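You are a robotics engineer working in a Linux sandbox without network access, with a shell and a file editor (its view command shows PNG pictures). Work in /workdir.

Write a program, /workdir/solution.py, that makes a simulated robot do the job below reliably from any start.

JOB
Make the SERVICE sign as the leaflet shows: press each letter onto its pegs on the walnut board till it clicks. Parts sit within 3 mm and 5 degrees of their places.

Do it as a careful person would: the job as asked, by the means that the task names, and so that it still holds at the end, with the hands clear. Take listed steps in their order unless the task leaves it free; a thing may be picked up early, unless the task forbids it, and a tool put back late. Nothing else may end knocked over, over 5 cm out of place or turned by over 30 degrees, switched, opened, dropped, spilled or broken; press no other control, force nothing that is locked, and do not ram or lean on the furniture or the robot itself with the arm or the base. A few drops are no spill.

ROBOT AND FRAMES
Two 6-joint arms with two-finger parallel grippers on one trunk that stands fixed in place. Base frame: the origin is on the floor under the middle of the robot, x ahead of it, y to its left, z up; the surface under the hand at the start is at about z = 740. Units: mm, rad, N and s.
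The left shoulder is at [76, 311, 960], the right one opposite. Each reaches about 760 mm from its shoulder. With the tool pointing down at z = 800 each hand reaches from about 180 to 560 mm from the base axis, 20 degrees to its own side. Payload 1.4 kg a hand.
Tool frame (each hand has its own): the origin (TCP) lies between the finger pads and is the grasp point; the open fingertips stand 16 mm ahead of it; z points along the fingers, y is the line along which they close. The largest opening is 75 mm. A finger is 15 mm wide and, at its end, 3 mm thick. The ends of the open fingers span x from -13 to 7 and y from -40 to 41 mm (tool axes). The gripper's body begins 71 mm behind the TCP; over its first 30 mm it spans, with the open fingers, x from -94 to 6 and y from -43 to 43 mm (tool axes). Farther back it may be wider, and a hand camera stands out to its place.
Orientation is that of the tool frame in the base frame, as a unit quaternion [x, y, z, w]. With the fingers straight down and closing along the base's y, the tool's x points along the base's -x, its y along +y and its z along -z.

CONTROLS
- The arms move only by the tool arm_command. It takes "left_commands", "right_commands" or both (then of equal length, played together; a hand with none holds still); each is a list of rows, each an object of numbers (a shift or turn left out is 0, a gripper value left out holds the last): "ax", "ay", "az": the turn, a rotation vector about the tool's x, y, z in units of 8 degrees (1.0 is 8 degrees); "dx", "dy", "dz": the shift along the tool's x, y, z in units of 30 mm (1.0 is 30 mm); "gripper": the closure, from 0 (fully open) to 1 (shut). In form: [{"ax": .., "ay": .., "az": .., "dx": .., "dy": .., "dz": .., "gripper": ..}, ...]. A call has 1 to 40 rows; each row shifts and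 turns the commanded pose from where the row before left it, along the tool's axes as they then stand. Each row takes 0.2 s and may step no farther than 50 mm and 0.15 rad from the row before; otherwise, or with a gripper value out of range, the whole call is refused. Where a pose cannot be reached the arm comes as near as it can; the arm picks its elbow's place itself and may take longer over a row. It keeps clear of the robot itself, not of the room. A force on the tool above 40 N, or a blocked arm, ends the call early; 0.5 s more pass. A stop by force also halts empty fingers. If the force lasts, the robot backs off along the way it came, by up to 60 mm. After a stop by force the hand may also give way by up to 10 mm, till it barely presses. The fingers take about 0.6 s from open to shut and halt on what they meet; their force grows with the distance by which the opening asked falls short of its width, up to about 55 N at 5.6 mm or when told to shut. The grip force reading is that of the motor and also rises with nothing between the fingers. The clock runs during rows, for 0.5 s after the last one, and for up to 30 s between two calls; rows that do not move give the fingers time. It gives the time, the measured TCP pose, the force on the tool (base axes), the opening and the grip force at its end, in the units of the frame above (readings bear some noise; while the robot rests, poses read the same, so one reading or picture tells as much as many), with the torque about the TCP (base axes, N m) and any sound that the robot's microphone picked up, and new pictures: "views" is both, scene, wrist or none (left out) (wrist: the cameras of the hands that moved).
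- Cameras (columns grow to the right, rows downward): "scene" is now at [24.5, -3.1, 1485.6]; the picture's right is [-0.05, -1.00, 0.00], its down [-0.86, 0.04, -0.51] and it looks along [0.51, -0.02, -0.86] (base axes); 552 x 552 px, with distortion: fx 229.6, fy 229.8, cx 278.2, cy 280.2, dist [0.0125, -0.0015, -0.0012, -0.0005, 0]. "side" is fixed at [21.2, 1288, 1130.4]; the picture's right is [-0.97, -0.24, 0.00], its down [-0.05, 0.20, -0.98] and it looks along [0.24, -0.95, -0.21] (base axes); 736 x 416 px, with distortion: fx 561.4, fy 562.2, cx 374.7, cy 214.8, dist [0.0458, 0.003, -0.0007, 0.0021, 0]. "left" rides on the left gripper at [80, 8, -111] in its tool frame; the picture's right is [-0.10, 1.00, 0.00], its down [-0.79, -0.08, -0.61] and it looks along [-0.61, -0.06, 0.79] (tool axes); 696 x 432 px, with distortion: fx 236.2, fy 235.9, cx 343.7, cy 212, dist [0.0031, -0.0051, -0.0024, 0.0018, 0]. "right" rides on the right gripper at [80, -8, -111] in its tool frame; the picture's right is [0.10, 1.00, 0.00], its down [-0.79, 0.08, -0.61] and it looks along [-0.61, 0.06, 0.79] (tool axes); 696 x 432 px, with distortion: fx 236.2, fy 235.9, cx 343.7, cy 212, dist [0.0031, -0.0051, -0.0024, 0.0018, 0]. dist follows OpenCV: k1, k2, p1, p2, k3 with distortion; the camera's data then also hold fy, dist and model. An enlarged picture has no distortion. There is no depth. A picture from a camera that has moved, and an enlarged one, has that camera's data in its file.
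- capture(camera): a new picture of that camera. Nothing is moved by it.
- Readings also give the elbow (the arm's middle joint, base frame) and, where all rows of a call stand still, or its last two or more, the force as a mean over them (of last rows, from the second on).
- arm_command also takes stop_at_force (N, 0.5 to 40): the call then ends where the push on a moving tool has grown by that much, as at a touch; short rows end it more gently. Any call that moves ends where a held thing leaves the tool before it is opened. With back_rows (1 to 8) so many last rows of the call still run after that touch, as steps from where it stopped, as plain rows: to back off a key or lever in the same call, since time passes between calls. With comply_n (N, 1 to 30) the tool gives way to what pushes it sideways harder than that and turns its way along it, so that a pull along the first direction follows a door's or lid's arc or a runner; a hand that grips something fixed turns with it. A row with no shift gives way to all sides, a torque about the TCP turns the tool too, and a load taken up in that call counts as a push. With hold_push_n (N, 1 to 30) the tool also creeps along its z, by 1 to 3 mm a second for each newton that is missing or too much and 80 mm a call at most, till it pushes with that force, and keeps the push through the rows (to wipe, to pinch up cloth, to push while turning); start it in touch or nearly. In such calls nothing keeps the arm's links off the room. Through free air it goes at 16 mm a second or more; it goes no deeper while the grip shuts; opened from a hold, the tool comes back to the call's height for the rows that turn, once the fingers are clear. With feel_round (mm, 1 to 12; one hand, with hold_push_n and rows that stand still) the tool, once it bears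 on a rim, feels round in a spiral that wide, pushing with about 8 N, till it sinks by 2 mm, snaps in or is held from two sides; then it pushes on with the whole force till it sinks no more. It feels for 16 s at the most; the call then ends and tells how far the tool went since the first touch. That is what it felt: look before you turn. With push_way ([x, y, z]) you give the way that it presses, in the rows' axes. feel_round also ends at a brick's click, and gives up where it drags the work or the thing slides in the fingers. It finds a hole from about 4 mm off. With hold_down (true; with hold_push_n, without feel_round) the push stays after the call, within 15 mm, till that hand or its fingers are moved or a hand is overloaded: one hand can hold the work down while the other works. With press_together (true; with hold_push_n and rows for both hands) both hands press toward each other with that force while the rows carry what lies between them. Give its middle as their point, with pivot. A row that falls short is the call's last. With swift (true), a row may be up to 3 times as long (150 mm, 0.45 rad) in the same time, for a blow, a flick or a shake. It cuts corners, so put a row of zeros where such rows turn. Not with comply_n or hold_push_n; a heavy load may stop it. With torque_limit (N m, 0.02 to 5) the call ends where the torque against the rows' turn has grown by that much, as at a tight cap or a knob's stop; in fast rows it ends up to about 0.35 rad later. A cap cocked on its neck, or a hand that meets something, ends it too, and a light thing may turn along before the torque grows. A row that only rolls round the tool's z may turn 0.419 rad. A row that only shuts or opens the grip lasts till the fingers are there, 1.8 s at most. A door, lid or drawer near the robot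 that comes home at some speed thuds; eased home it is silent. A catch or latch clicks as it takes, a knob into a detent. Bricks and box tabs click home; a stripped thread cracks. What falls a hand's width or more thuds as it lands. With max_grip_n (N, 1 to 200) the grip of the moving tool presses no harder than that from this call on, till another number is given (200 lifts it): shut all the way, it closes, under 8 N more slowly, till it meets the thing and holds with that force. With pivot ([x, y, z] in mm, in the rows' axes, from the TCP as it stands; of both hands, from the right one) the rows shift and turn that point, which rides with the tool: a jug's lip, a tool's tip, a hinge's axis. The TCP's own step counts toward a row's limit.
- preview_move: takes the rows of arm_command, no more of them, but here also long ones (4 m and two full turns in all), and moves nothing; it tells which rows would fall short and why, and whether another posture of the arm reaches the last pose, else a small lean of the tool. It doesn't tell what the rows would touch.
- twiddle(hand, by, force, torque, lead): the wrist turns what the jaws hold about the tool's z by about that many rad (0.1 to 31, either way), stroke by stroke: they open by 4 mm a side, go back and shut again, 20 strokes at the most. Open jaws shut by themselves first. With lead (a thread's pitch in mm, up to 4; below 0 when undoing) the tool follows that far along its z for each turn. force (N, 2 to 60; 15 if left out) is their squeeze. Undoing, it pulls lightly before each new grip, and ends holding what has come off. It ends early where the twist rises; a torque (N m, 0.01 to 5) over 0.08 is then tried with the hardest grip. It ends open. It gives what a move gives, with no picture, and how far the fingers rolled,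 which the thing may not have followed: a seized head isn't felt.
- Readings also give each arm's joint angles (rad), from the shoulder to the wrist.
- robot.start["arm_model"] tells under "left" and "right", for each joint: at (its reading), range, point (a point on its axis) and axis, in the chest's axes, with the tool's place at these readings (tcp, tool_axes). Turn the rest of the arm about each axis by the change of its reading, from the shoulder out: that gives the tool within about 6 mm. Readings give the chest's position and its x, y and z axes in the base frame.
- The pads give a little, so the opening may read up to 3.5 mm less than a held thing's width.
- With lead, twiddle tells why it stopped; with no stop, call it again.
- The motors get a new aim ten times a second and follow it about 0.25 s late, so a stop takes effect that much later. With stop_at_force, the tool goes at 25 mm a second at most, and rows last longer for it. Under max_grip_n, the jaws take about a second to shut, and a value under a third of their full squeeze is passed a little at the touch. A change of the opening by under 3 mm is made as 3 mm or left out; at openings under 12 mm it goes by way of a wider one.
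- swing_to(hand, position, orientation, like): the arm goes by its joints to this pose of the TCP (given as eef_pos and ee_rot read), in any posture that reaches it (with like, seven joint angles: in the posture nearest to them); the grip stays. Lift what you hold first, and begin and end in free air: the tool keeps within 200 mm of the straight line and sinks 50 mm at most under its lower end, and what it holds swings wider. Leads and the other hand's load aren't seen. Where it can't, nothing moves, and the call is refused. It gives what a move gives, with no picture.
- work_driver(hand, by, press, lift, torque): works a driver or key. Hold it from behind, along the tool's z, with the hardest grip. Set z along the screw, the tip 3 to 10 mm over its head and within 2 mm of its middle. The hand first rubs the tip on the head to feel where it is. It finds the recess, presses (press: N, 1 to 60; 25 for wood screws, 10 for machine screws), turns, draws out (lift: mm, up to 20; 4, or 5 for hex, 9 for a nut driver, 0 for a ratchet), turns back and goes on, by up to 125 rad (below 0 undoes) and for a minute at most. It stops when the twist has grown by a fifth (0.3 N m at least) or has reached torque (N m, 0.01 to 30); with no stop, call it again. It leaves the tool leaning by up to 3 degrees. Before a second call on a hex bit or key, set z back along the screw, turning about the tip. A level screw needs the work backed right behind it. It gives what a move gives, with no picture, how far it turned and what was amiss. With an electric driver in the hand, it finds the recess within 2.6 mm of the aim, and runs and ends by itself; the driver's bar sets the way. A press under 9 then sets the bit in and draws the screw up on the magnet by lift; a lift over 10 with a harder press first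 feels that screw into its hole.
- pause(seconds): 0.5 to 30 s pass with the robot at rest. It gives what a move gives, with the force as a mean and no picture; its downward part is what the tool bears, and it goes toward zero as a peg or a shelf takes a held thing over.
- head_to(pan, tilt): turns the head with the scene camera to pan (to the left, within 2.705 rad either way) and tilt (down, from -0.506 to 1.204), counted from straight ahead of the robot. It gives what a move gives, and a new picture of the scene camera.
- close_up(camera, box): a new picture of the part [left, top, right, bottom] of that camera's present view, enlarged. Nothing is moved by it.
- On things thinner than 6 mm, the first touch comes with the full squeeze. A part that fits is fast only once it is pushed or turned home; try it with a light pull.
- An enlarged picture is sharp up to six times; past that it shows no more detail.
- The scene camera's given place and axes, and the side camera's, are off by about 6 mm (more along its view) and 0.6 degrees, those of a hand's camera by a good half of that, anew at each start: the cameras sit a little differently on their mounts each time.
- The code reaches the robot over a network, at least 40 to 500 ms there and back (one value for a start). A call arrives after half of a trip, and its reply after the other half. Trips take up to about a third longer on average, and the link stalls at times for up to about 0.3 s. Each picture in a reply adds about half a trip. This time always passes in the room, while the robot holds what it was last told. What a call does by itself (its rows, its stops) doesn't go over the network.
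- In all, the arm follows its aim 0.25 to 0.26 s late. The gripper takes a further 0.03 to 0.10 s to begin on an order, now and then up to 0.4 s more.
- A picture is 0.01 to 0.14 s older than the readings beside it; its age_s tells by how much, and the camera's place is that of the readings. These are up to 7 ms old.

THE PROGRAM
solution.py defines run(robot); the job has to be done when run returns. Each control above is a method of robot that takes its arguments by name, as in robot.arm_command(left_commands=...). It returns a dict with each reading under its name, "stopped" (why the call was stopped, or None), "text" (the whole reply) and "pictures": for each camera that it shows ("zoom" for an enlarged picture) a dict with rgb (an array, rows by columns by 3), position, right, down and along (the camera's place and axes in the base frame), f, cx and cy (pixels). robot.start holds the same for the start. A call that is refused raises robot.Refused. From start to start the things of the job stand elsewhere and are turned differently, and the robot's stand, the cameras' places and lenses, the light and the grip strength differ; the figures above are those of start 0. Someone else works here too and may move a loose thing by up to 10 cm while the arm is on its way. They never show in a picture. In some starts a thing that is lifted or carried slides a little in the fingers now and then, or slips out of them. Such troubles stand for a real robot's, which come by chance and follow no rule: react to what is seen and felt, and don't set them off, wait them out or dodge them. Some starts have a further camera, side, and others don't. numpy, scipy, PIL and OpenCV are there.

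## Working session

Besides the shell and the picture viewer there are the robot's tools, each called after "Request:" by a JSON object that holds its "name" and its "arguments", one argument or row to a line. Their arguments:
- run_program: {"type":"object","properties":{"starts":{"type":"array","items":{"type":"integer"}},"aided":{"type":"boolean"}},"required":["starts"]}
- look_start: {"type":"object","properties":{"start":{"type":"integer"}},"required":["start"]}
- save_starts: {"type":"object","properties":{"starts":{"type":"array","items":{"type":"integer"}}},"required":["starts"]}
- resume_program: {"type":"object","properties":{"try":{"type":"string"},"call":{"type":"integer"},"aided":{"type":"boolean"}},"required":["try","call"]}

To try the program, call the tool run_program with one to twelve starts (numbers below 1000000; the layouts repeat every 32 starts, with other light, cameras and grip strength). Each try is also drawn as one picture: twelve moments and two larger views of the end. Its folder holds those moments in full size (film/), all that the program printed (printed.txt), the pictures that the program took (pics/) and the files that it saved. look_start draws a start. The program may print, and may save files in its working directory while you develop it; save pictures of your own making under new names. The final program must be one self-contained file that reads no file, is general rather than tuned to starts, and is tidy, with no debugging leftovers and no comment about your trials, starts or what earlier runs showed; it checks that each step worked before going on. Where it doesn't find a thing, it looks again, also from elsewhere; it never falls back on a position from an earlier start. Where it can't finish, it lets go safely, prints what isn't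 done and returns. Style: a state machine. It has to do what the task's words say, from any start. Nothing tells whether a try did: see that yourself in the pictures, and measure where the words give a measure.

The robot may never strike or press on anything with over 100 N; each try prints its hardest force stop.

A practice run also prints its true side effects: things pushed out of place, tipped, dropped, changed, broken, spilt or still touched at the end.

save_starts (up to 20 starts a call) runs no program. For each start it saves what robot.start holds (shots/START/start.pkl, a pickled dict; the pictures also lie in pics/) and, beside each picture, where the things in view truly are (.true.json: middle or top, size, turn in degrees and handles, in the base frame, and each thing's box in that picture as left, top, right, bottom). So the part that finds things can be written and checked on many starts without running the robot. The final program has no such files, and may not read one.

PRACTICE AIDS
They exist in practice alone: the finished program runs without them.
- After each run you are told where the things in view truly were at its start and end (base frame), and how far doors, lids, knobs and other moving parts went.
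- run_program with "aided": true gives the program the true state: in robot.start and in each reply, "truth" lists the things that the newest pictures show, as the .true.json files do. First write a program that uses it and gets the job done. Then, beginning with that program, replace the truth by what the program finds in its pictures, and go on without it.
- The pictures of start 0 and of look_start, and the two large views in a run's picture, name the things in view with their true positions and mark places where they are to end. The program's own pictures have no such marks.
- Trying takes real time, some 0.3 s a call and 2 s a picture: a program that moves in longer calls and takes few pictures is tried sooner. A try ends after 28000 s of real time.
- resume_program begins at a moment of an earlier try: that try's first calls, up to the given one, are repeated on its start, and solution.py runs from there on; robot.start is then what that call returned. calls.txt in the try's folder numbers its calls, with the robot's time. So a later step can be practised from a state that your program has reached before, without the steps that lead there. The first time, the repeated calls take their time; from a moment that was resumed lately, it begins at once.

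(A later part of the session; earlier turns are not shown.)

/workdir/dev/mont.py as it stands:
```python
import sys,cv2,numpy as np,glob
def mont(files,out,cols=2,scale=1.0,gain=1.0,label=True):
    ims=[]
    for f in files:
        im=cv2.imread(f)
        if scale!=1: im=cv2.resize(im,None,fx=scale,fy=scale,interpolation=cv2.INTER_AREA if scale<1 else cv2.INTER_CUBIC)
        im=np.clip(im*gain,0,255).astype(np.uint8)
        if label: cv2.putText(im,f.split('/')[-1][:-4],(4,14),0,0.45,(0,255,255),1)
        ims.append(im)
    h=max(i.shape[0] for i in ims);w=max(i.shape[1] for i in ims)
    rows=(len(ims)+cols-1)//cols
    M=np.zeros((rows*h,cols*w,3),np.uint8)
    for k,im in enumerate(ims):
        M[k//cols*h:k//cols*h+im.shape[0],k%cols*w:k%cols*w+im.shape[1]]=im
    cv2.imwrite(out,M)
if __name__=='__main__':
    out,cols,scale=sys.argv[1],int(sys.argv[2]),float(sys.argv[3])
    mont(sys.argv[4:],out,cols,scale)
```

```bash
cd /workdir; cat runs/013_start9/printed.txt | cut -c1-220 | head -200; ls runs/013_start9 runs/013_start9/pics | head -80; cat runs/013_start9/calls.txt | head -160
```

```text
[0 0s] travel left [120.  520.  999.9] 18 90.7
[1 4s]    >> None ["left joints allow a turn about the tool's z of: [2.094, -2.094]"]
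[1 4s] travel right [ 120.  -520.   999.9] 22 90.7
[2 9s]    >> None ["right joints allow a turn about the tool's z of: [2.094, -2.094]"]
[6 10s] survey [442.17 -71.14 760.  ] [('C', [346.0, 428.0]), ('lying I', [443.0, 252.0]), ('S', [319.0, 205.0]), ('V', [524.0, -504.0]), ('L', [576.0, 128.0]), ('R', [288.0, -234.0]), ('E', [585.0, -310.0]), ('F', [420.
[6 10s] travel left [347.17 230.   870.  ] 21 85.0
[7 17s]    >> None ["left joints allow a turn about the tool's z of: [2.094, -2.094]"]
[8 17s] fingers True [  78.85    6.92 -113.27]
[9 17s] board 0.77 [ 0.67 -6.31  3.4  -0.94 -0.73  1.28]
[9 17s] travel left [337.17  90.   870.  ] 12 84.0
[10 21s]    >> None ["left joints allow a turn about the tool's z of: [3.491, -0.698]"]
[11 21s] board 0.96 [ 4.3   0.25  3.    0.07 -0.82  0.09]
[11 21s] travel left [427.17 170.   870.  ] 24 74.5
[12 26s]    >> None ["left joints allow a turn about the tool's z of: [1.222, -2.967]"]
[13 26s] board 0.6 [-1.51  0.87  2.21  0.02 -0.5  -0.07]
[13 26s] errors [-0.28  0.06  0.19 -0.47 -0.99  1.06] [ 8.69 -1.07 -0.57] [ 0.12 -0.22 -0.03]
[13 26s] travel left [120.  520.  999.9] 33 75.7
[14 34s]    >> None ["left joints allow a turn about the tool's z of: [2.094, -2.094]"]
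[14 34s] travel right [ 347.17 -230.    870.  ] 21 85.8
[15 39s]    >> None ["right joints allow a turn about the tool's z of: [2.094, -2.094]"]
[16 39s] fingers True [  82.75  -10.56 -116.01]
[17 39s] board 0.8 [ -5.28 -11.3    1.93   0.01   0.51   1.58]
[17 39s] travel right [337.17 -90.   870.  ] 12 84.0
[18 43s]    >> None ["right joints allow a turn about the tool's z of: [0.873, -3.316]"]
[19 43s] board 0.91 [-4.24 -1.41  2.6   0.1   0.79  0.01]
[19 43s] travel right [ 427.17 -170.    870.  ] 24 80.8
[20 49s]    >> None ["right joints allow a turn about the tool's z of: [2.967, -1.222]"]
[21 49s] board 0.81 [ 1.15  0.82 -0.11 -0.3   0.18 -0.21]
[21 49s] errors [-0.55  0.01  0.49  0.02  0.4   0.85] [ 7.89  2.31 -0.55] [-0.19 -0.27 -0.06]
[21 49s] travel right [ 120.  -520.   999.9] 33 84.2
[22 56s]    >> None ["right joints allow a turn about the tool's z of: [2.269, -2.094]"]
[22 56s] PLAN S [318.56 205.42] 1.15 left 32 False -12 None
[22 56s] travel left [321.09 192.72 814.75] 27 29.8
[23 62s]    >> None ["left joints allow a turn about the tool's z of: [1.745, -2.443]"]
[24 62s] letter S 0.95 0.98 [-1.88  0.59 -2.18  0.86  0.2   0.18]
[25 64s]    >> None ["left joints allow a turn about the tool's z of: [1.745, -2.443]"]
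[26 66s]    >> None ["left joints allow a turn about the tool's z of: [1.92, -2.443]"]
[27 67s]    >> None ["left joints allow a turn about the tool's z of: [1.92, -2.443]"]
[28 68s]    >> None ["left joints allow a turn about the tool's z of: [1.92, -2.443]"]
[28 68s] down [-0.05  0.2   0.84 -0.35  0.04  0.2 ]
[29 69s]    >> None ["left joints allow a turn about the tool's z of: [1.92, -2.443]"]
[29 69s] shut 45.5 57.5 [-0.72  0.37  0.29 -0.22 -0.36 -0.15]
[30 71s]    >> None ["left joints allow a turn about the tool's z of: [1.745, -2.443]"]
[30 71s] travel left [429.61 106.87 809.31] 25 2.3
[31 76s]    >> None ["left joints allow a turn about the tool's z of: [0.0, -4.014]"]
[32 76s] held 0.95 [-0.04 -0.01  0.47  0.15  0.06  0.32]
[32 76s] board 0.75 [ 1.52 -2.39  3.13  0.49 -0.41 -0.1 ]
[32 76s]   letter vs home [-2.76  1.21 28.03 -0.88  0.37  0.73]
[33 78s]    >> None ["left joints allow a turn about the tool's z of: [0.0, -4.014]"]
[33 78s] s [ 1.4   1.52 14.04  0.3  -0.05  0.06] aim [-0.41 -0.09  1.49] F [-0.4, 0.4, -0.8] 45.5
[34 78s]    >> None ["left joints allow a turn about the tool's z of: [0.0, -4.014]"]
[34 78s] s [-0.1   0.2  11.26  0.3  -0.03 -0.05] aim [-0.46 -0.1   0.63] F [0.6, 0.1, 0.1] 45.5
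[35 79s]    >> None ["left joints allow a turn about the tool's z of: [0.0, -4.014]"]
[35 79s] s [-0.9  -1.28 10.39 -0.3   0.38  0.01] aim [ 0.41  1.37 -0.76] F [-2.1, 1.1, 0.4] 45.5
[36 80s]    >> None ["left joints allow a turn about the tool's z of: [0.0, -4.014]"]
[36 80s] s [-0.59 -0.29 10.47 -0.32  0.02 -0.05] aim [ 0.58  2.06 -2.18] F [1.3, 0.0, -1.1] 45.5
[37 81s]    >> None ["left joints allow a turn about the tool's z of: [0.0, -4.014]"]
[37 81s] s [ 0.74 -0.59 11.28  0.07 -0.09 -0.19] aim [ 1.58  1.79 -2.74] F [0.9, -0.7, -0.5] 45.5
[38 81s] held 0.95 [-0.05  0.02  0.17 -0.   -0.12  0.02]
[38 81s] board 0.82 [-0.15  0.81  0.62  0.31  0.03  0.2 ]
[38 81s]   letter vs home [ 0.85 -0.65 10.78 -0.18 -0.21 -0.37]
[39 82s]    >> None ["left joints allow a turn about the tool's z of: [0.0, -4.014]"]
[39 82s] s [-0.12  0.05 10.82 -0.09 -0.09 -0.11] aim [ 1.3   1.89 -1.94] F [0.5, 0.9, -0.8] 45.5
[40 83s]    >> None ["left joints allow a turn about the tool's z of: [0.0, -4.014]"]
[40 83s] s [ 0.08  0.25 10.83 -0.05 -0.2  -0.12] aim [ 0.96  1.7  -1.14] F [-0.1, 0.2, -1.1] 45.5
[41 84s]    >> None ["left joints allow a turn about the tool's z of: [0.0, -4.014]"]
[41 84s] s [-0.11  0.95 11.39  0.15 -0.06  0.25] aim [-0.11  1.2   0.02] F [1.4, -0.8, -0.5] 45.5
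[42 85s]    >> None ["left joints allow a turn about the tool's z of: [0.0, -4.014]"]
[42 85s] s [ 1.69  0.47 10.72  0.3  -0.14  0.23] aim [ 0.35 -0.53  0.74] F [0.4, -0.6, 0.1] 45.5
[43 86s]    >> None ["left joints allow a turn about the tool's z of: [0.0, -4.014]"]
[43 86s] s [ 0.8   0.36 10.11  0.21  0.13 -0.21] aim [ 0.46 -1.35  0.79] F [0.7, -0.1, -0.7] 45.5
[44 86s] held 0.95 [-0.02  0.   -0.05 -0.04  0.05 -0.05]
[44 86s] board 0.79 [-0.6   0.04 -0.77 -0.01  0.07 -0.04]
[44 86s]   letter vs home [ 1.33  0.2  10.6   0.18  0.1  -0.23]
[45 87s]    >> None ["left joints allow a turn about the tool's z of: [0.0, -4.014]"]
[45 87s] h8 [-0.01 -0.21  8.69  0.1  -0.05 -0.13] aim [ 0.49 -1.22  1.46] F [-0.1, -0.5, -0.6] 45.5
[46 88s]    >> None ["left joints allow a turn about the tool's z of: [0.0, -4.014]"]
[46 88s] h6 [-0.12  0.39  7.39  0.1  -0.05 -0.13] aim [-0.19 -1.36  2.72] F [-0.2, 0.5, 0.3] 45.5
[47 88s]    >> None ["left joints allow a turn about the tool's z of: [0.0, -4.014]"]
[47 88s] h4 [-0.36 -0.18  1.94 -0.16  0.47 -0.04] aim [ 0.16 -0.92  0.75] F [-0.2, -0.4, 1.0] 45.5
[48 89s]    >> None ["left joints allow a turn about the tool's z of: [0.0, -4.014]"]
[48 89s] h2 [-0.69  1.11  2.36 -0.09  0.24  0.05] aim [-1.19 -0.96  0.87] F [0.3, -0.5, 0.3] 45.5
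[49 90s]    >> None ["left joints allow a turn about the tool's z of: [0.0, -4.014]"]
[49 90s] h0 [-0.19  1.01  2.2   0.05  0.16  0.04] aim [-2.55 -1.38  2.82] F [-0.1, -0.9, 2.9] 45.5
[50 90s] held 0.95 [-0.   -0.02  0.02  0.   -0.    0.05]
[50 90s] board 0.74 [-0.36  0.86  0.26  0.03 -0.14  0.16]
[50 90s]   letter vs home [ 0.19  0.62  2.37  0.03  0.26 -0.07]
[51 91s]    >> None ["left joints allow a turn about the tool's z of: [0.0, -4.014]"]
[51 91s] p [-0.21  0.82  2.2   0.14  0.29 -0.07] aim [-3.28 -1.19  4.51] F [-0.9, -0.5, 3.2] 45.5
[52 92s]    >> None ["left joints allow a turn about the tool's z of: [0.0, -4.014]"]
[52 92s] p [-0.31  0.91  2.06  0.33  0.47 -0.07] aim [-3.8  -1.18  6.24] F [-2.3, -0.6, 5.5] 45.5
[53 93s]    >> None ["left joints allow a turn about the tool's z of: [0.0, -4.014]"]
[53 93s] p [-0.11  0.72  2.06  0.33  0.47 -0.07] aim [-3.92 -1.28  8.25] F [-1.2, -0.6, 3.9] 45.5
[54 94s]    >> None ["left joints allow a turn about the tool's z of: [0.0, -4.014]"]
[54 94s] p [-0.31  0.51  1.59  0.44  0.5  -0.07] aim [-4.18 -1.03  9.73] F [-1.9, -0.3, 5.9] 45.5
[55 94s]    >> None ["left joints allow a turn about the tool's z of: [0.0, -4.014]"]
[55 94s] p [-0.25  0.41  1.43  0.56  0.52  0.07] aim [-4.43 -1.11 11.51] F [-3.1, -0.5, 8.1] 45.5
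[56 95s]    >> None ["left joints allow a turn about the tool's z of: [0.0, -4.014]"]
[56 95s] p [-0.55  0.51  1.2   0.78  0.59  0.07] aim [-5.06 -0.96 13.11] F [-4.8, 0.1, 8.8] 45.5
[57 95s] held 0.96 [-0.    0.02  0.01 -0.02 -0.2  -0.07]
[57 95s] board 0.76 [-0.69  0.23 -1.31 -0.08  0.08  0.06]
[57 95s]   letter vs home [ 0.1   0.47  2.22  0.82  0.3  -0.07]
[58 96s]    >> None ["left joints allow a turn about the tool's z of: [0.0, -4.014]"]
[59 98s]    >> None ["left joints allow a turn about the tool's z of: [0.0, -4.014]"]
[60 99s]    >> None ["left joints allow a turn about the tool's z of: [0.0, -4.014]"]
[61 99s] board 0.83 [ 0.39  0.03  1.32  0.04  0.09 -0.03]
[61 99s] SEATED? 0.9042553191489362 [-0.25  0.04  2.67  0.45 -0.25 -0.43]
[61 99s] PLAN E [502.19 349.99] 1.01 left 0 True 0 None
[61 99s] travel left [503.58 353.2  814.  ] 17 13.8
[62 104s]    >> None ["left joints allow a turn about the tool's z of: [0.524, -3.491]"]
[63 104s] letter E 1.0 0.9 [ 0.51 -3.36 -1.33  0.07  0.08  0.16]
[64 105s]    >> None ["left joints allow a turn about the tool's z of: [0.524, -3.491]"]
[65 106s]    >> None ["left joints allow a turn about the tool's z of: [0.524, -3.491]"]
[66 107s]    >> None ["left joints allow a turn about the tool's z of: [0.524, -3.491]"]
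[67 108s]    >> None ["left joints allow a turn about the tool's z of: [0.524, -3.491]"]
[68 108s]    >> None ["left joints allow a turn about the tool's z of: [0.524, -3.491]"]
[69 110s]    >> None ["left joints allow a turn about the tool's z of: [0.524, -3.491]"]
[70 110s]    >> None ["left joints allow a turn about the tool's z of: [0.524, -3.491]"]
[71 112s]    >> None ["left joints allow a turn about the tool's z of: [0.524, -3.491]"]
[72 113s]    >> None ["left joints allow a turn about the tool's z of: [0.524, -3.491]"]
[73 114s]    >> None ["left joints allow a turn about the tool's z of: [0.524, -3.491]"]
[74 115s]    >> None ["left joints allow a turn about the tool's z of: [0.524, -3.491]"]
[74 115s] down [ 0.69  0.49 -0.31 -0.02 -0.11 -0.16]
[75 116s]    >> None ["left joints allow a turn about the tool's z of: [0.524, -3.491]"]
[75 116s] shut 39.4 58.4 [-0.02  0.45  0.09 -0.02 -0.11  0.17]
[76 117s]    >> None ["left joints allow a turn about the tool's z of: [0.524, -3.491]"]
[76 117s] travel left [439.89  45.08 808.91] 19 0.1
[77 122s]    >> None ["left joints allow a turn about the tool's z of: [2.618, -1.396]"]
[78 122s] held 0.99 [ 0.15  0.04 -5.42  0.67 -0.04 -0.23]
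[78 122s] board 0.84 [ 0.89 -0.91  3.34  0.16 -0.09 -0.34]
[78 122s]   letter vs home [-1.89  2.31 22.18  0.74  0.01  0.01]
[79 123s]    >> None ["left joints allow a turn about the tool's z of: [2.618, -1.396]"]
[79 123s] s [-1.27  0.09 12.21 -0.29  0.11  0.01] aim [ 2.11 -2.42  1.02] F [0.2, 0.9, 0.0] 39.2
[80 124s]    >> None ["left joints allow a turn about the tool's z of: [2.618, -1.396]"]
[80 124s] s [-0.16 -0.6  12.3  -0.29  0.11  0.01] aim [ 1.53 -2.58  1.33] F [-0.7, 0.7, -0.1] 39.2
[81 125s]    >> None ["left joints allow a turn about the tool's z of: [2.618, -1.396]"]
[81 125s] s [-0.2  -0.48  8.24  0.06  0.12  0.01] aim [ 1.16 -2.77 -2.47] F [0.1, 0.0, -0.4] 39.2
[82 125s]    >> None ["left joints allow a turn about the tool's z of: [2.618, -1.396]"]
[82 125s] s [-0.39 -1.31  9.21 -0.17  0.11  0.01] aim [ 0.   -3.15 -5.28] F [-0.3, 0.0, -0.4] 39.2
[83 126s]    >> None ["left joints allow a turn about the tool's z of: [2.618, -1.396]"]
[83 126s] s [ 0.97  1.38 14.23  0.17  0.    0.01] aim [ 1.25 -2.15 -3.04] F [-0.9, 0.7, -0.2] 39.2
[84 126s] held 0.92 [-0.01 -0.03 -0.01 -0.13  0.06  0.05]
[84 126s] board 0.83 [-0.04 -0.3   0.32 -0.03 -0.04  0.03]
[84 126s]   letter vs home [ 1.02  1.68 13.99  0.07  0.1   0.03]
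[85 128s]    >> None ["left joints allow a turn about the tool's z of: [2.618, -1.396]"]
[85 128s] s [-0.81  0.41  9.99 -0.04 -0.13  0.15] aim [ 1.69 -2.99 -3.  ] F [2.9, -2.2, -0.6] 39.2
[86 128s]    >> None ["left joints allow a turn about the tool's z of: [2.618, -1.396]"]
[86 128s] s [ 0.29 -1.8   8.87 -0.16 -0.02  0.03] aim [-0.06 -2.74 -4.17] F [1.5, -1.5, -0.5] 39.2
[87 129s]    >> None ["left joints allow a turn about the tool's z of: [2.618, -1.396]"]
[87 129s] s [-0.2   0.33 10.6   0.07 -0.13  0.15] aim [ 0.26 -2.94 -3.57] F [-0.5, 0.3, -1.5] 39.2
[88 130s]    >> None ["left joints allow a turn about the tool's z of: [2.618, -1.396]"]
[88 130s] s [ 0.7   0.26 10.4   0.18 -0.02  0.03] aim [ 0.45 -2.23 -3.19] F [-0.1, 0.3, -0.1] 39.2
[89 131s]    >> None ["left joints allow a turn about the tool's z of: [2.618, -1.396]"]
[89 131s] s [ 1.24  1.59 13.21  0.3  -0.13 -0.08] aim [ 1.88 -0.97  0.02] F [0.4, 0.6, -1.0] 39.2
[90 131s] held 0.96 [ 0.02  0.03 -0.02  0.05 -0.14 -0.07]
[90 131s] board 0.83 [-0.05  0.39  0.16  0.04 -0.09  0.01]
[90 131s]   letter vs home [ 1.35  1.28 13.2   0.32 -0.19 -0.17]
[91 132s]    >> None ["left joints allow a turn about the tool's z of: [2.618, -1.396]"]
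[91 132s] h8 [ 0.49  0.23  9.59  0.09 -0.08 -0.05] aim [ 2.05 -0.47  1.61] F [0.6, 0.5, -0.5] 39.2
[92 133s]    >> None ["left joints allow a turn about the tool's z of: [2.618, -1.396]"]
[92 133s] h6 [ 0.16  0.03  6.21  0.2  -0.08 -0.05] aim [ 2.07 -0.32  1.8 ] F [-0.4, -0.2, -0.7] 39.2
[93 134s]    >> None ["left joints allow a turn about the tool's z of: [2.618, -1.396]"]
[93 134s] h4 [ 0.02 -0.31  3.89 -0.15  0.15 -0.06] aim [ 1.77 -0.29  1.71] F [-1.7, 0.8, 0.1] 39.2
[94 134s]    >> None ["left joints allow a turn about the tool's z of: [2.618, -1.396]"]
[94 134s] h2 [ 0.41  0.03  1.92  0.2   0.04 -0.05] aim [1.78 0.12 1.6 ] F [0.7, -1.0, -0.6] 39.2
[95 135s]    >> None ["left joints allow a turn about the tool's z of: [2.618, -1.396]"]
[95 135s] h0 [ 0.01  0.52  0.83  0.2  -0.08 -0.05] aim [2.28 0.14 2.42] F [0.9, -0.9, -1.2] 39.2
[96 135s] held 0.99 [-0.01  0.    0.02 -0.01  0.14  0.07]
[96 135s] board 0.59 [-0.64  1.06  0.36 -0.9  -0.45  0.21]
[96 135s]   letter vs home [ 0.79 -0.42  1.44  1.    0.49 -0.19]
[97 136s]    >> None ["left joints allow a turn about the tool's z of: [2.618, -1.396]"]
[97 136s] p [ 0.57 -0.43  0.44  0.88  0.6  -0.19] aim [ 2.25 -0.06  3.43] F [0.0, 0.5, 1.2] 39.2
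[98 137s]    >> None ["left joints allow a turn about the tool's z of: [2.618, -1.396]"]
[98 137s] p [ 0.57 -0.32  0.34  0.88  0.6  -0.08] aim [ 2.3  -0.03  5.33] F [-0.4, 0.3, 0.9] 39.2
[99 138s]    >> None ["left joints allow a turn about the tool's z of: [2.618, -1.396]"]
[99 138s] p [ 0.48 -0.02  0.25  1.    0.49 -0.07] aim [ 2.57 -0.09  7.23] F [1.6, -0.1, 3.1] 39.2
[100 139s]    >> None ["left joints allow a turn about the tool's z of: [2.618, -1.396]"]
[100 139s] p [ 0.78 -0.32 -0.05  1.    0.49 -0.19] aim [2.23 0.22 8.92] F [-0.1, 0.8, 2.7] 39.2
[101 140s]    >> None ["left joints allow a turn about the tool's z of: [2.618, -1.396]"]
[101 140s] p [ 0.57 -0.22  0.05  1.    0.49 -0.07] aim [ 2.29  0.05 11.03] F [-1.4, 2.0, 3.5] 39.2
[102 140s]    >> None ["left joints allow a turn about the tool's z of: [2.618, -1.396]"]
[102 140s] p [ 0.88 -0.32 -0.06  1.    0.49 -0.19] aim [ 2.14  0.36 12.92] F [-0.2, 0.3, 3.4] 39.2
[103 140s] held 0.99 [ 0.01 -0.04  0.05 -0.01 -0.12 -0.05]
[103 140s] board 0.59 [-0.    0.02 -0.7  -0.06  0.09 -0.01]
[103 140s]   letter vs home [ 0.87 -0.41  0.51  1.05  0.29 -0.22]
[104 142s]    >> None ["left joints allow a turn about the tool's z of: [2.618, -1.396]"]
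[105 143s]    >> None ["left joints allow a turn about the tool's z of: [2.618, -1.396]"]
[106 145s]    >> None ["left joints allow a turn about the tool's z of: [2.618, -1.396]"]
[107 145s] board 0.78 [-0.21  0.93  1.11 -0.35  0.36  0.25]
[107 145s] SEATED? 1.0 [ 0.42 -0.18  0.07  1.19 -0.25 -0.24]
[107 145s] PLAN R [ 288.42 -234.19] 1.05 right 0 True 10 None
[107 145s] travel left [120.  520.  999.9] 35 18.7
[108 153s]    >> None ["left joints allow a turn about the tool's z of: [2.094, -2.094]"]
[108 153s] travel right [ 297.76 -235.58  814.8 ] 18 30.9
[109 157s]    >> None ["right joints allow a turn about the tool's z of: [1.571, -2.618]"]
[110 157s] letter R 1.0 0.96 [ 0.16 -0.03 -3.47  0.57 -0.89  0.18]
[111 159s]    >> None ["right joints allow a turn about the tool's z of: [1.571, -2.793]"]
[112 161s]    >> None ["right joints allow a turn about the tool's z of: [1.571, -2.793]"]
[113 161s]    >> None ["right joints allow a turn about the tool's z of: [1.571, -2.618]"]
[114 162s]    >> None ["right joints allow a turn about the tool's z of: [1.571, -2.618]"]
runs/013_start9:
calls.txt
film
film.png
log.pkl
pics
printed.txt
solution.py

runs/013_start9/pics:
000_left.json
000_left.png
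000_right.json
000_right.png
000_scene.json
000_scene.png
000_side.json
000_side.png
004_scene.json
004_scene.png
005_zoom.json
005_zoom.png
006_zoom.json
006_zoom.png
007_zoom.json
007_zoom.png
010_zoom.json
010_zoom.png
011_left.json
011_left.png
013_left.json
013_left.png
016_left.json
016_left.png
020_zoom.json
020_zoom.png
021_right.json
021_right.png
024_right.json
024_right.png
027_right.json
027_right.png
032_zoom.json
032_zoom.png
042_zoom.json
042_zoom.png
048_zoom.json
048_zoom.png
055_zoom.json
055_zoom.png
062_zoom.json
062_zoom.png
070_zoom.json
070_zoom.png
075_zoom.json
075_zoom.png
077_zoom.json
077_zoom.png
095_zoom.json
095_zoom.png
101_zoom.json
101_zoom.png
108_zoom.json
108_zoom.png
115_zoom.json
115_zoom.png
122_zoom.json
122_zoom.png
127_zoom.json
127_zoom.png
131_zoom.json
131_zoom.png
140_zoom.json
140_zoom.png
147_zoom.json
147_zoom.png
153_zoom.json
153_zoom.png
160_zoom.json
160_zoom.png
1 4.2 s arm_command
2 9.2 s arm_command
3 10.3 s head_to
4 10.5 s close_up
5 10.6 s close_up
6 10.8 s close_up
7 16.9 s arm_command
8 17.0 s close_up
9 17.2 s capture
10 20.6 s arm_command
11 20.7 s capture
12 26.5 s arm_command
13 26.6 s capture
14 34.2 s arm_command
15 39.0 s arm_command
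16 39.1 s close_up
17 39.3 s capture
18 42.7 s arm_command
19 42.8 s capture
20 48.7 s arm_command
21 48.7 s capture
22 56.3 s arm_command
23 62.5 s arm_command
24 62.6 s close_up
25 63.9 s arm_command
26 65.9 s arm_command
27 66.8 s arm_command
28 67.6 s arm_command
29 69.3 s arm_command
30 70.7 s arm_command
31 76.3 s arm_command
32 76.4 s close_up
33 77.8 s arm_command
34 78.5 s arm_command
35 79.3 s arm_command
36 80.1 s arm_command
37 80.9 s arm_command
38 81.0 s close_up
39 82.2 s arm_command
40 83.1 s arm_command
41 84.0 s arm_command
42 84.8 s arm_command
43 85.6 s arm_command
44 85.7 s close_up
45 86.8 s arm_command
46 87.6 s arm_command
47 88.4 s arm_command
48 89.2 s arm_command
49 90.0 s arm_command
50 90.1 s close_up
51 91.2 s arm_command
52 92.0 s arm_command
53 92.8 s arm_command
54 93.6 s arm_command
55 94.4 s arm_command
56 95.2 s arm_command
57 95.3 s close_up
58 96.5 s arm_command
59 97.7 s arm_command
60 99.1 s arm_command
61 99.2 s close_up
62 103.7 s arm_command
63 103.8 s close_up
64 105.2 s arm_command
65 106.2 s arm_command
66 107.0 s arm_command
67 107.7 s arm_command
68 108.5 s arm_command
69 109.5 s arm_command
70 110.3 s arm_command
71 112.3 s arm_command
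72 113.1 s arm_command
73 113.9 s arm_command
74 114.7 s arm_command
75 115.9 s arm_command
76 117.3 s arm_command
77 121.7 s arm_command
78 121.8 s close_up
79 123.0 s arm_command
80 123.8 s arm_command
81 124.6 s arm_command
82 125.4 s arm_command
83 126.2 s arm_command
84 126.3 s close_up
85 127.5 s arm_command
86 128.3 s arm_command
87 129.1 s arm_command
88 129.9 s arm_command
89 130.7 s arm_command
90 130.7 s close_up
91 131.9 s arm_command
92 132.7 s arm_command
93 133.5 s arm_command
94 134.3 s arm_command
95 135.1 s arm_command
96 135.2 s close_up
97 136.4 s arm_command
98 137.2 s arm_command
99 138.0 s arm_command
100 138.8 s arm_command
101 139.6 s arm_command
102 140.3 s arm_command
103 140.4 s close_up
104 141.7 s arm_command
105 143.3 s arm_command
106 144.9 s arm_command
107 145.0 s close_up
108 153.0 s arm_command
109 157.3 s arm_command
110 157.3 s close_up
111 158.7 s arm_command
112 160.7 s arm_command
113 161.4 s arm_command
114 162.3 s arm_command
115 164.1 s arm_command
116 165.4 s arm_command
117 168.7 s arm_command
118 168.8 s close_up
119 170.1 s arm_command
120 170.9 s arm_command
121 171.7 s arm_command
122 172.5 s arm_command
123 173.3 s arm_command
124 173.4 s close_up
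125 174.5 s arm_command
126 175.3 s arm_command
127 176.1 s arm_command
128 176.8 s arm_command
129 177.6 s arm_command
130 177.7 s close_up
131 178.8 s arm_command
132 179.6 s arm_command
133 180.4 s arm_command
134 181.2 s arm_command
135 182.0 s arm_command
136 182.1 s close_up
137 183.3 s arm_command
138 184.1 s arm_command
139 184.8 s arm_command
140 185.7 s arm_command
141 186.4 s arm_command
142 187.2 s arm_command
143 187.3 s close_up
144 188.4 s arm_command
145 190.1 s arm_command
146 191.4 s arm_command
147 191.5 s close_up
148 196.8 s arm_command
149 196.9 s close_up
```

View /workdir/runs/013_start9/film.png

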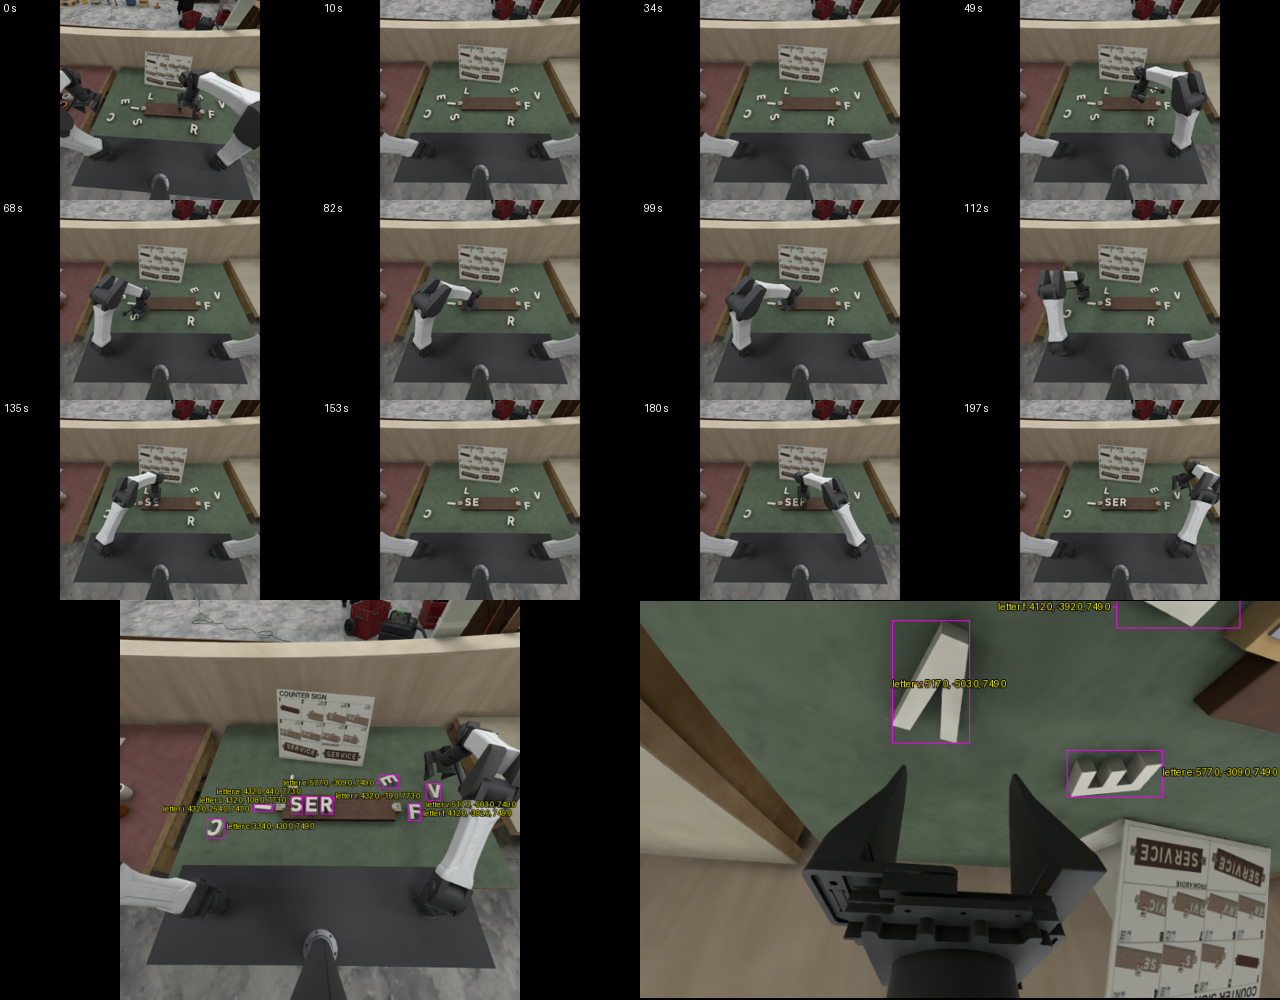

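```bash
cd /workdir; python3 dev/mont.py view/a.png 3 0.7 runs/013_start9/pics/0{42,55,62,70,75,77}_zoom.png; python3 -c "
import json;d=json.load(open('shots/9/pics/000_scene.true.json'));print(json.dumps(d)[:3000])"; ls shots/9 shots/9/pics
```

```text
{"time_s": 0.0, "things": [{"name": "letter s", "centre": [308.0, 207.0, 749.0], "size": [48.0, 72.0, 19.0], "yaw": -164.0, "tilt": 0, "foot_top_z": [740.0, 759.0], "box": [201, 327, 227, 347]}, {"name": "letter e", "centre": [490.0, 352.0, 749.0], "size": [44.0, 72.0, 19.0], "yaw": -168.0, "tilt": 0, "foot_top_z": [740.0, 759.0], "box": [169, 273, 194, 290]}, {"name": "letter r", "centre": [280.0, -234.0, 749.0], "size": [49.0, 72.0, 19.0], "yaw": -103.0, "tilt": 0, "foot_top_z": [740.0, 759.0], "box": [359, 341, 380, 373]}, {"name": "letter v", "centre": [517.0, -503.0, 749.0], "size": [54.0, 72.0, 19.0], "yaw": -99.0, "tilt": 0, "foot_top_z": [740.0, 759.0], "box": [435, 278, 454, 301]}, {"name": "letter i", "centre": [432.0, 254.0, 747.0], "size": [14.0, 72.0, 19.0], "yaw": -15.0, "tilt": 90, "foot_top_z": [740.0, 754.0], "box": [195, 294, 219, 304]}, {"name": "letter c", "centre": [334.0, 430.0, 749.0], "size": [48.0, 72.0, 19.0], "yaw": 82.0, "tilt": 0, "foot_top_z": [740.0, 759.0], "box": [129, 312, 152, 337]}, {"name": "letter e", "centre": [577.0, -309.0, 749.0], "size": [44.0, 72.0, 19.0], "yaw": -158.0, "tilt": 0, "foot_top_z": [740.0, 759.0], "box": [383, 262, 395, 276]}, {"name": "letter f", "centre": [412.0, -392.0, 749.0], "size": [44.0, 72.0, 19.0], "yaw": -96.0, "tilt": 0, "foot_top_z": [740.0, 759.0], "box": [408, 304, 426, 328]}, {"name": "letter l", "centre": [565.0, 130.0, 749.0], "size": [42.0, 72.0, 19.0], "yaw": -95.0, "tilt": 0, "foot_top_z": [740.0, 759.0], "box": [243, 256, 256, 278]}]}
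shots/9:
pics
start.pkl

shots/9/pics:
000_left.json
000_left.png
000_left.true.json
000_right.json
000_right.png
000_right.true.json
000_scene.json
000_scene.png
000_scene.true.json
000_side.json
000_side.png
000_side.true.json
```

View /workdir/view/a.png

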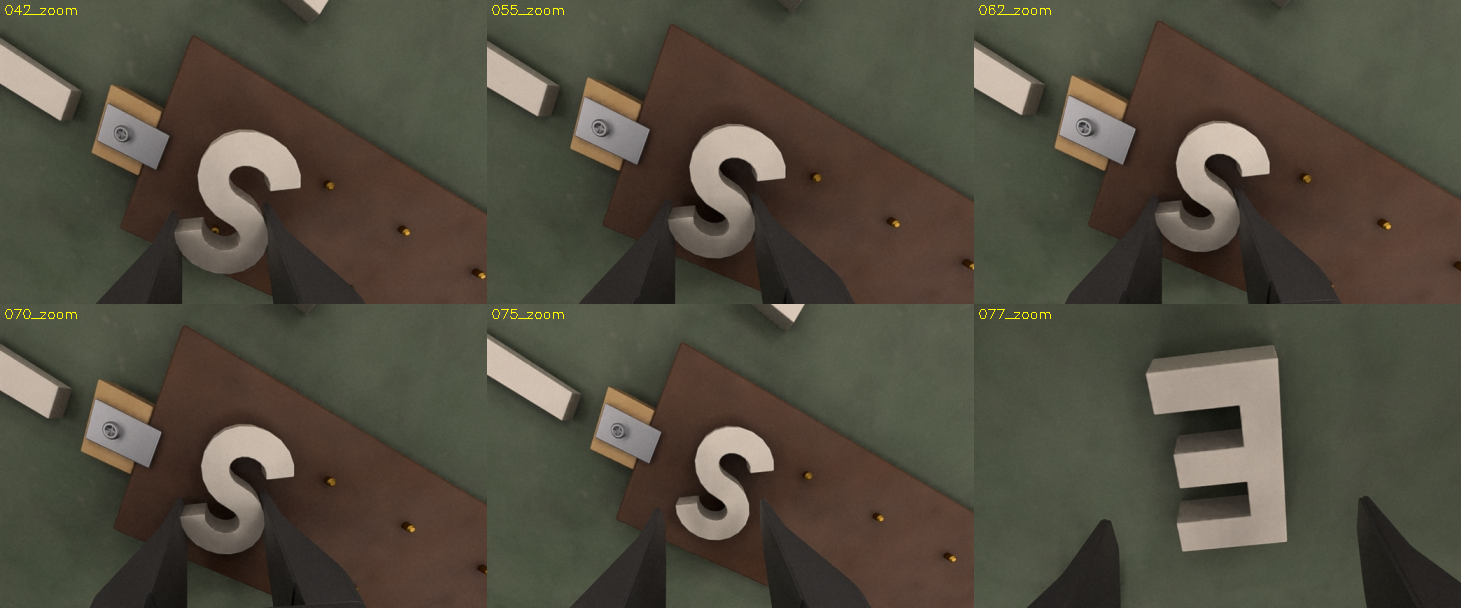

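```bash
cd /workdir; cat > solution.py <<'EOF'
import numpy as np
from scipy.spatial.transform import Rotation
def show(tag,r):
    print(tag,r['t'],r['stopped'],r['left_eef_pos'],np.degrees(Rotation.from_quat(r['left_ee_rot']).as_euler('xyz')).round(1),r['left_contact_force'],r['left_torque'],r['left_opening'])
    print('   ',[l for l in r['text'].split('\n') if not l.startswith(('left_','right_','t:','chest','head','left joints'))],[k for k in r if not k.startswith(('left','right'))])
def run(robot):
    r=robot.start; show('start',r)
    R=Rotation.from_quat(r['left_ee_rot']).as_matrix()
    way=(R.T@[0,0,-1]).tolist()
    for n in (12,18,24,30):
        r=robot.arm_command(left_commands=[{}]*12,hold_push_n=n,push_way=way); show(n,r)
    r=robot.arm_command(left_commands=[{}]*3); show('still',r)
    r=robot.arm_command(left_commands=[{'gripper':0.25}]*3); show('open',r)
    r=robot.arm_command(left_commands=[{'dz':-.5}]*4,views='wrist'); show('up',r)
EOF
```

```text
(no output)
```

Request:
{"name": "resume_program", "arguments": {
  "try": "013_start9",
  "call": 49
}}

```text
start 9: the program ran to its end; ended at 106 s after 7 calls; force stops 0; side effects: none; picture: runs/014_start9/film.png
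truly, at the start (base frame, mm): letter s middle [308.0, 207.0, 749.0], turned -164.0 degrees; letter e middle [490.0, 352.0, 749.0], turned -168.0 degrees; letter r middle [280.0, -234.0, 749.0], turned -103.0 degrees; letter v middle [517.0, -503.0, 749.0], turned -99.0 degrees; letter i middle [432.0, 254.0, 747.0], turned -15.0 degrees; letter c middle [334.0, 430.0, 749.0], turned 82.0 degrees; letter e middle [577.0, -309.0, 749.0], turned -158.0 degrees; letter f middle [412.0, -392.0, 749.0], turned -96.0 degrees; letter l middle [565.0, 130.0, 749.0], turned -95.0 degrees
truly, at the end (base frame, mm): letter s middle [432.0, 107.0, 772.0], turned 90.0 degrees; letter e middle [490.0, 352.0, 749.0], turned -168.0 degrees; letter r middle [280.0, -234.0, 749.0], turned -103.0 degrees; letter v middle [517.0, -503.0, 749.0], turned -99.0 degrees; letter i middle [432.0, 254.0, 747.0], turned -15.0 degrees; letter c middle [334.0, 430.0, 749.0], turned 82.0 degrees; letter e middle [577.0, -309.0, 749.0], turned -158.0 degrees; letter l middle [565.0, 130.0, 749.0], turned -95.0 degrees; leaflet middle [791.0, -2.0, 873.0], turned -98.0 degrees; letter f middle [412.0, -392.0, 749.0], turned -96.0 degrees
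start 90.0 None [418.3, 107.9, 779.9] [179.  -11.1  33.1] [0.7, -0.4, 2.8] [0.01, -0.02, -0.02] 45.5
    [] ['stopped', 'text', 't', 'chest position', 'chest axes', 'head pan, tilt', 'pictures', 'arm_model']
12 93.0 None [418.2, 108.1, 778.2] [179.  -12.   33.4] [-5.1, 0.3, 11.8] [-0.09, 0.09, 0.0] 45.5
    [] ['stopped', 'text', 't', 'chest position', 'chest axes', 'head pan, tilt', 'pictures']
18 96.0 None [418.0, 108.2, 777.1] [179.1 -12.6  33.4] [-6.2, -0.4, 17.7] [-0.2, 0.2, 0.0] 45.5
    [] ['stopped', 'text', 't', 'chest position', 'chest axes', 'head pan, tilt', 'pictures']
24 99.0 None [417.7, 108.2, 775.8] [179.3 -13.1  33.7] [-10.1, 1.0, 22.9] [-0.28, 0.31, -0.02] 45.5
    ['heard: snap'] ['stopped', 'text', 't', 'chest position', 'chest axes', 'head pan, tilt', 'heard', 'pictures']
30 102.0 None [417.8, 108.0, 774.6] [179.6 -14.1  33.7] [-13.8, 1.1, 30.6] [-0.47, 0.23, -0.11] 45.5
    [] ['stopped', 'text', 't', 'chest position', 'chest axes', 'head pan, tilt', 'pictures']
still 103.2 None [417.8, 108.1, 774.7] [179.7 -14.2  33.7] [-13.1, 1.7, 29.6] [-0.43, 0.28, -0.07] 45.5
    [] ['stopped', 'text', 't', 'chest position', 'chest axes', 'head pan, tilt', 'pictures']
open 104.6 None [415.9, 110.8, 774.6] [-179.5  -14.7   33.4] [-15.5, 2.8, 29.3] [-0.71, -0.17, -0.38] 55.4
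    [] ['stopped', 'text', 't', 'chest position', 'chest axes', 'head pan, tilt', 'pictures']
up 106.0 None [410.3, 103.1, 784.2] [178.5 -11.8  33.8] [0.0, -0.4, 0.5] [0.0, -0.03, 0.02] 56.5
    [] ['stopped', 'text', 't', 'chest position', 'chest axes', 'head pan, tilt', 'pictures']
```

View /workdir/runs/014_start9/film.png

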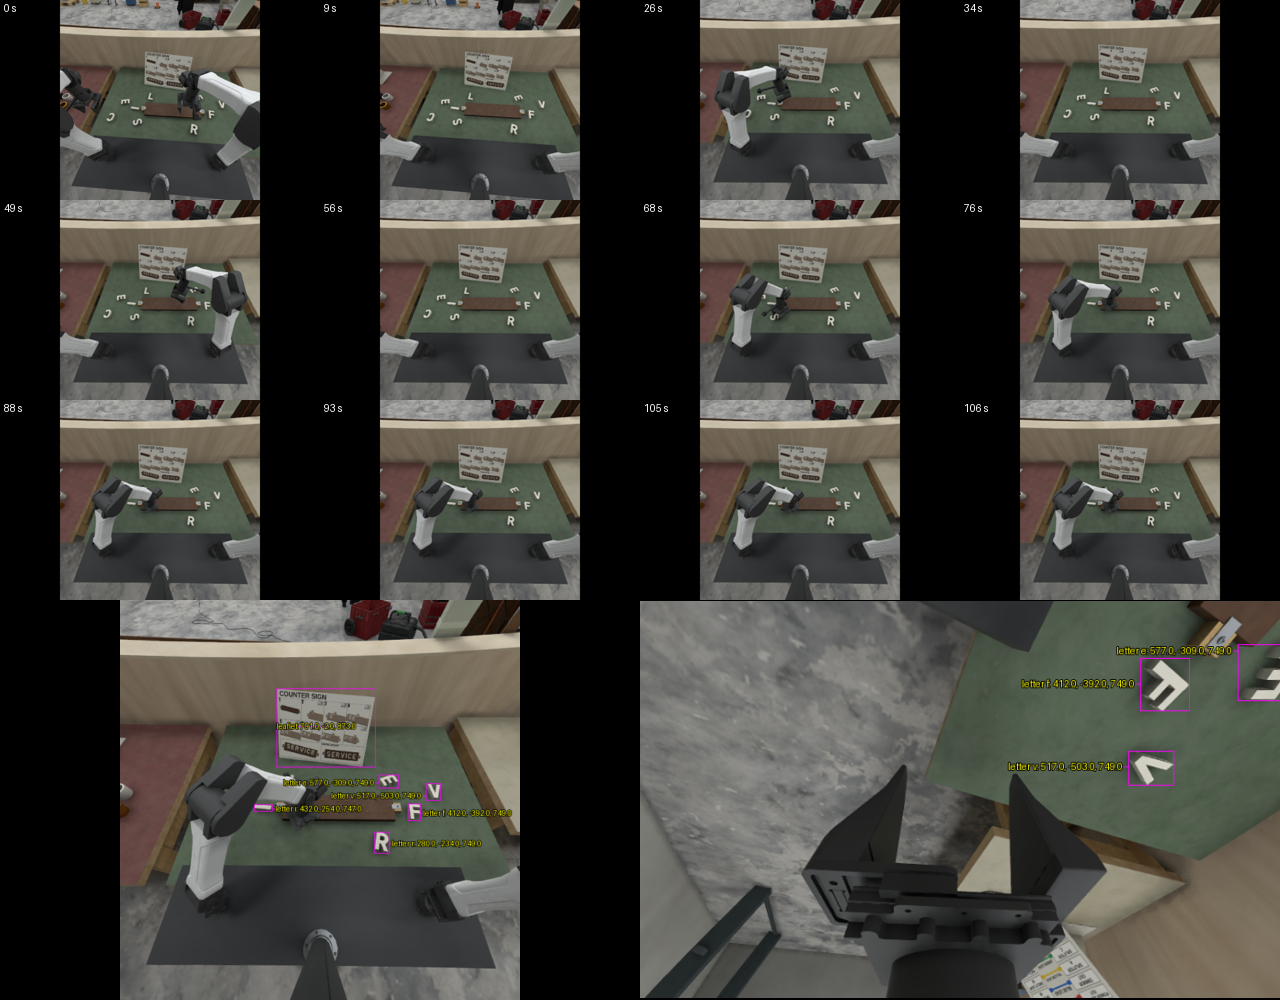

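```bash
cd /workdir; ls runs/014_start9/pics | tail; ls view | head -50
```

```text
072_left.json
072_left.png
a.png
b.png
sc0.png
sc1.png
sc2.png
sc3.png
```

```bash
cd /workdir; ls runs/003_start1/pics runs/004_start2/pics runs/005_start2/pics | grep png | tr '\n' ' '; ls pics | head
```

```text
000_left.png 000_right.png 000_scene.png 000_side.png 000_left.png 000_right.png 000_scene.png 000_side.png 001_zoom.png 002_zoom.png 003_zoom.png 004_zoom.png 005_zoom.png 006_zoom.png 000_left.png 000_right.png 000_scene.png 000_side.png 006_right.png 007_zoom.png 008_zoom.png 
```

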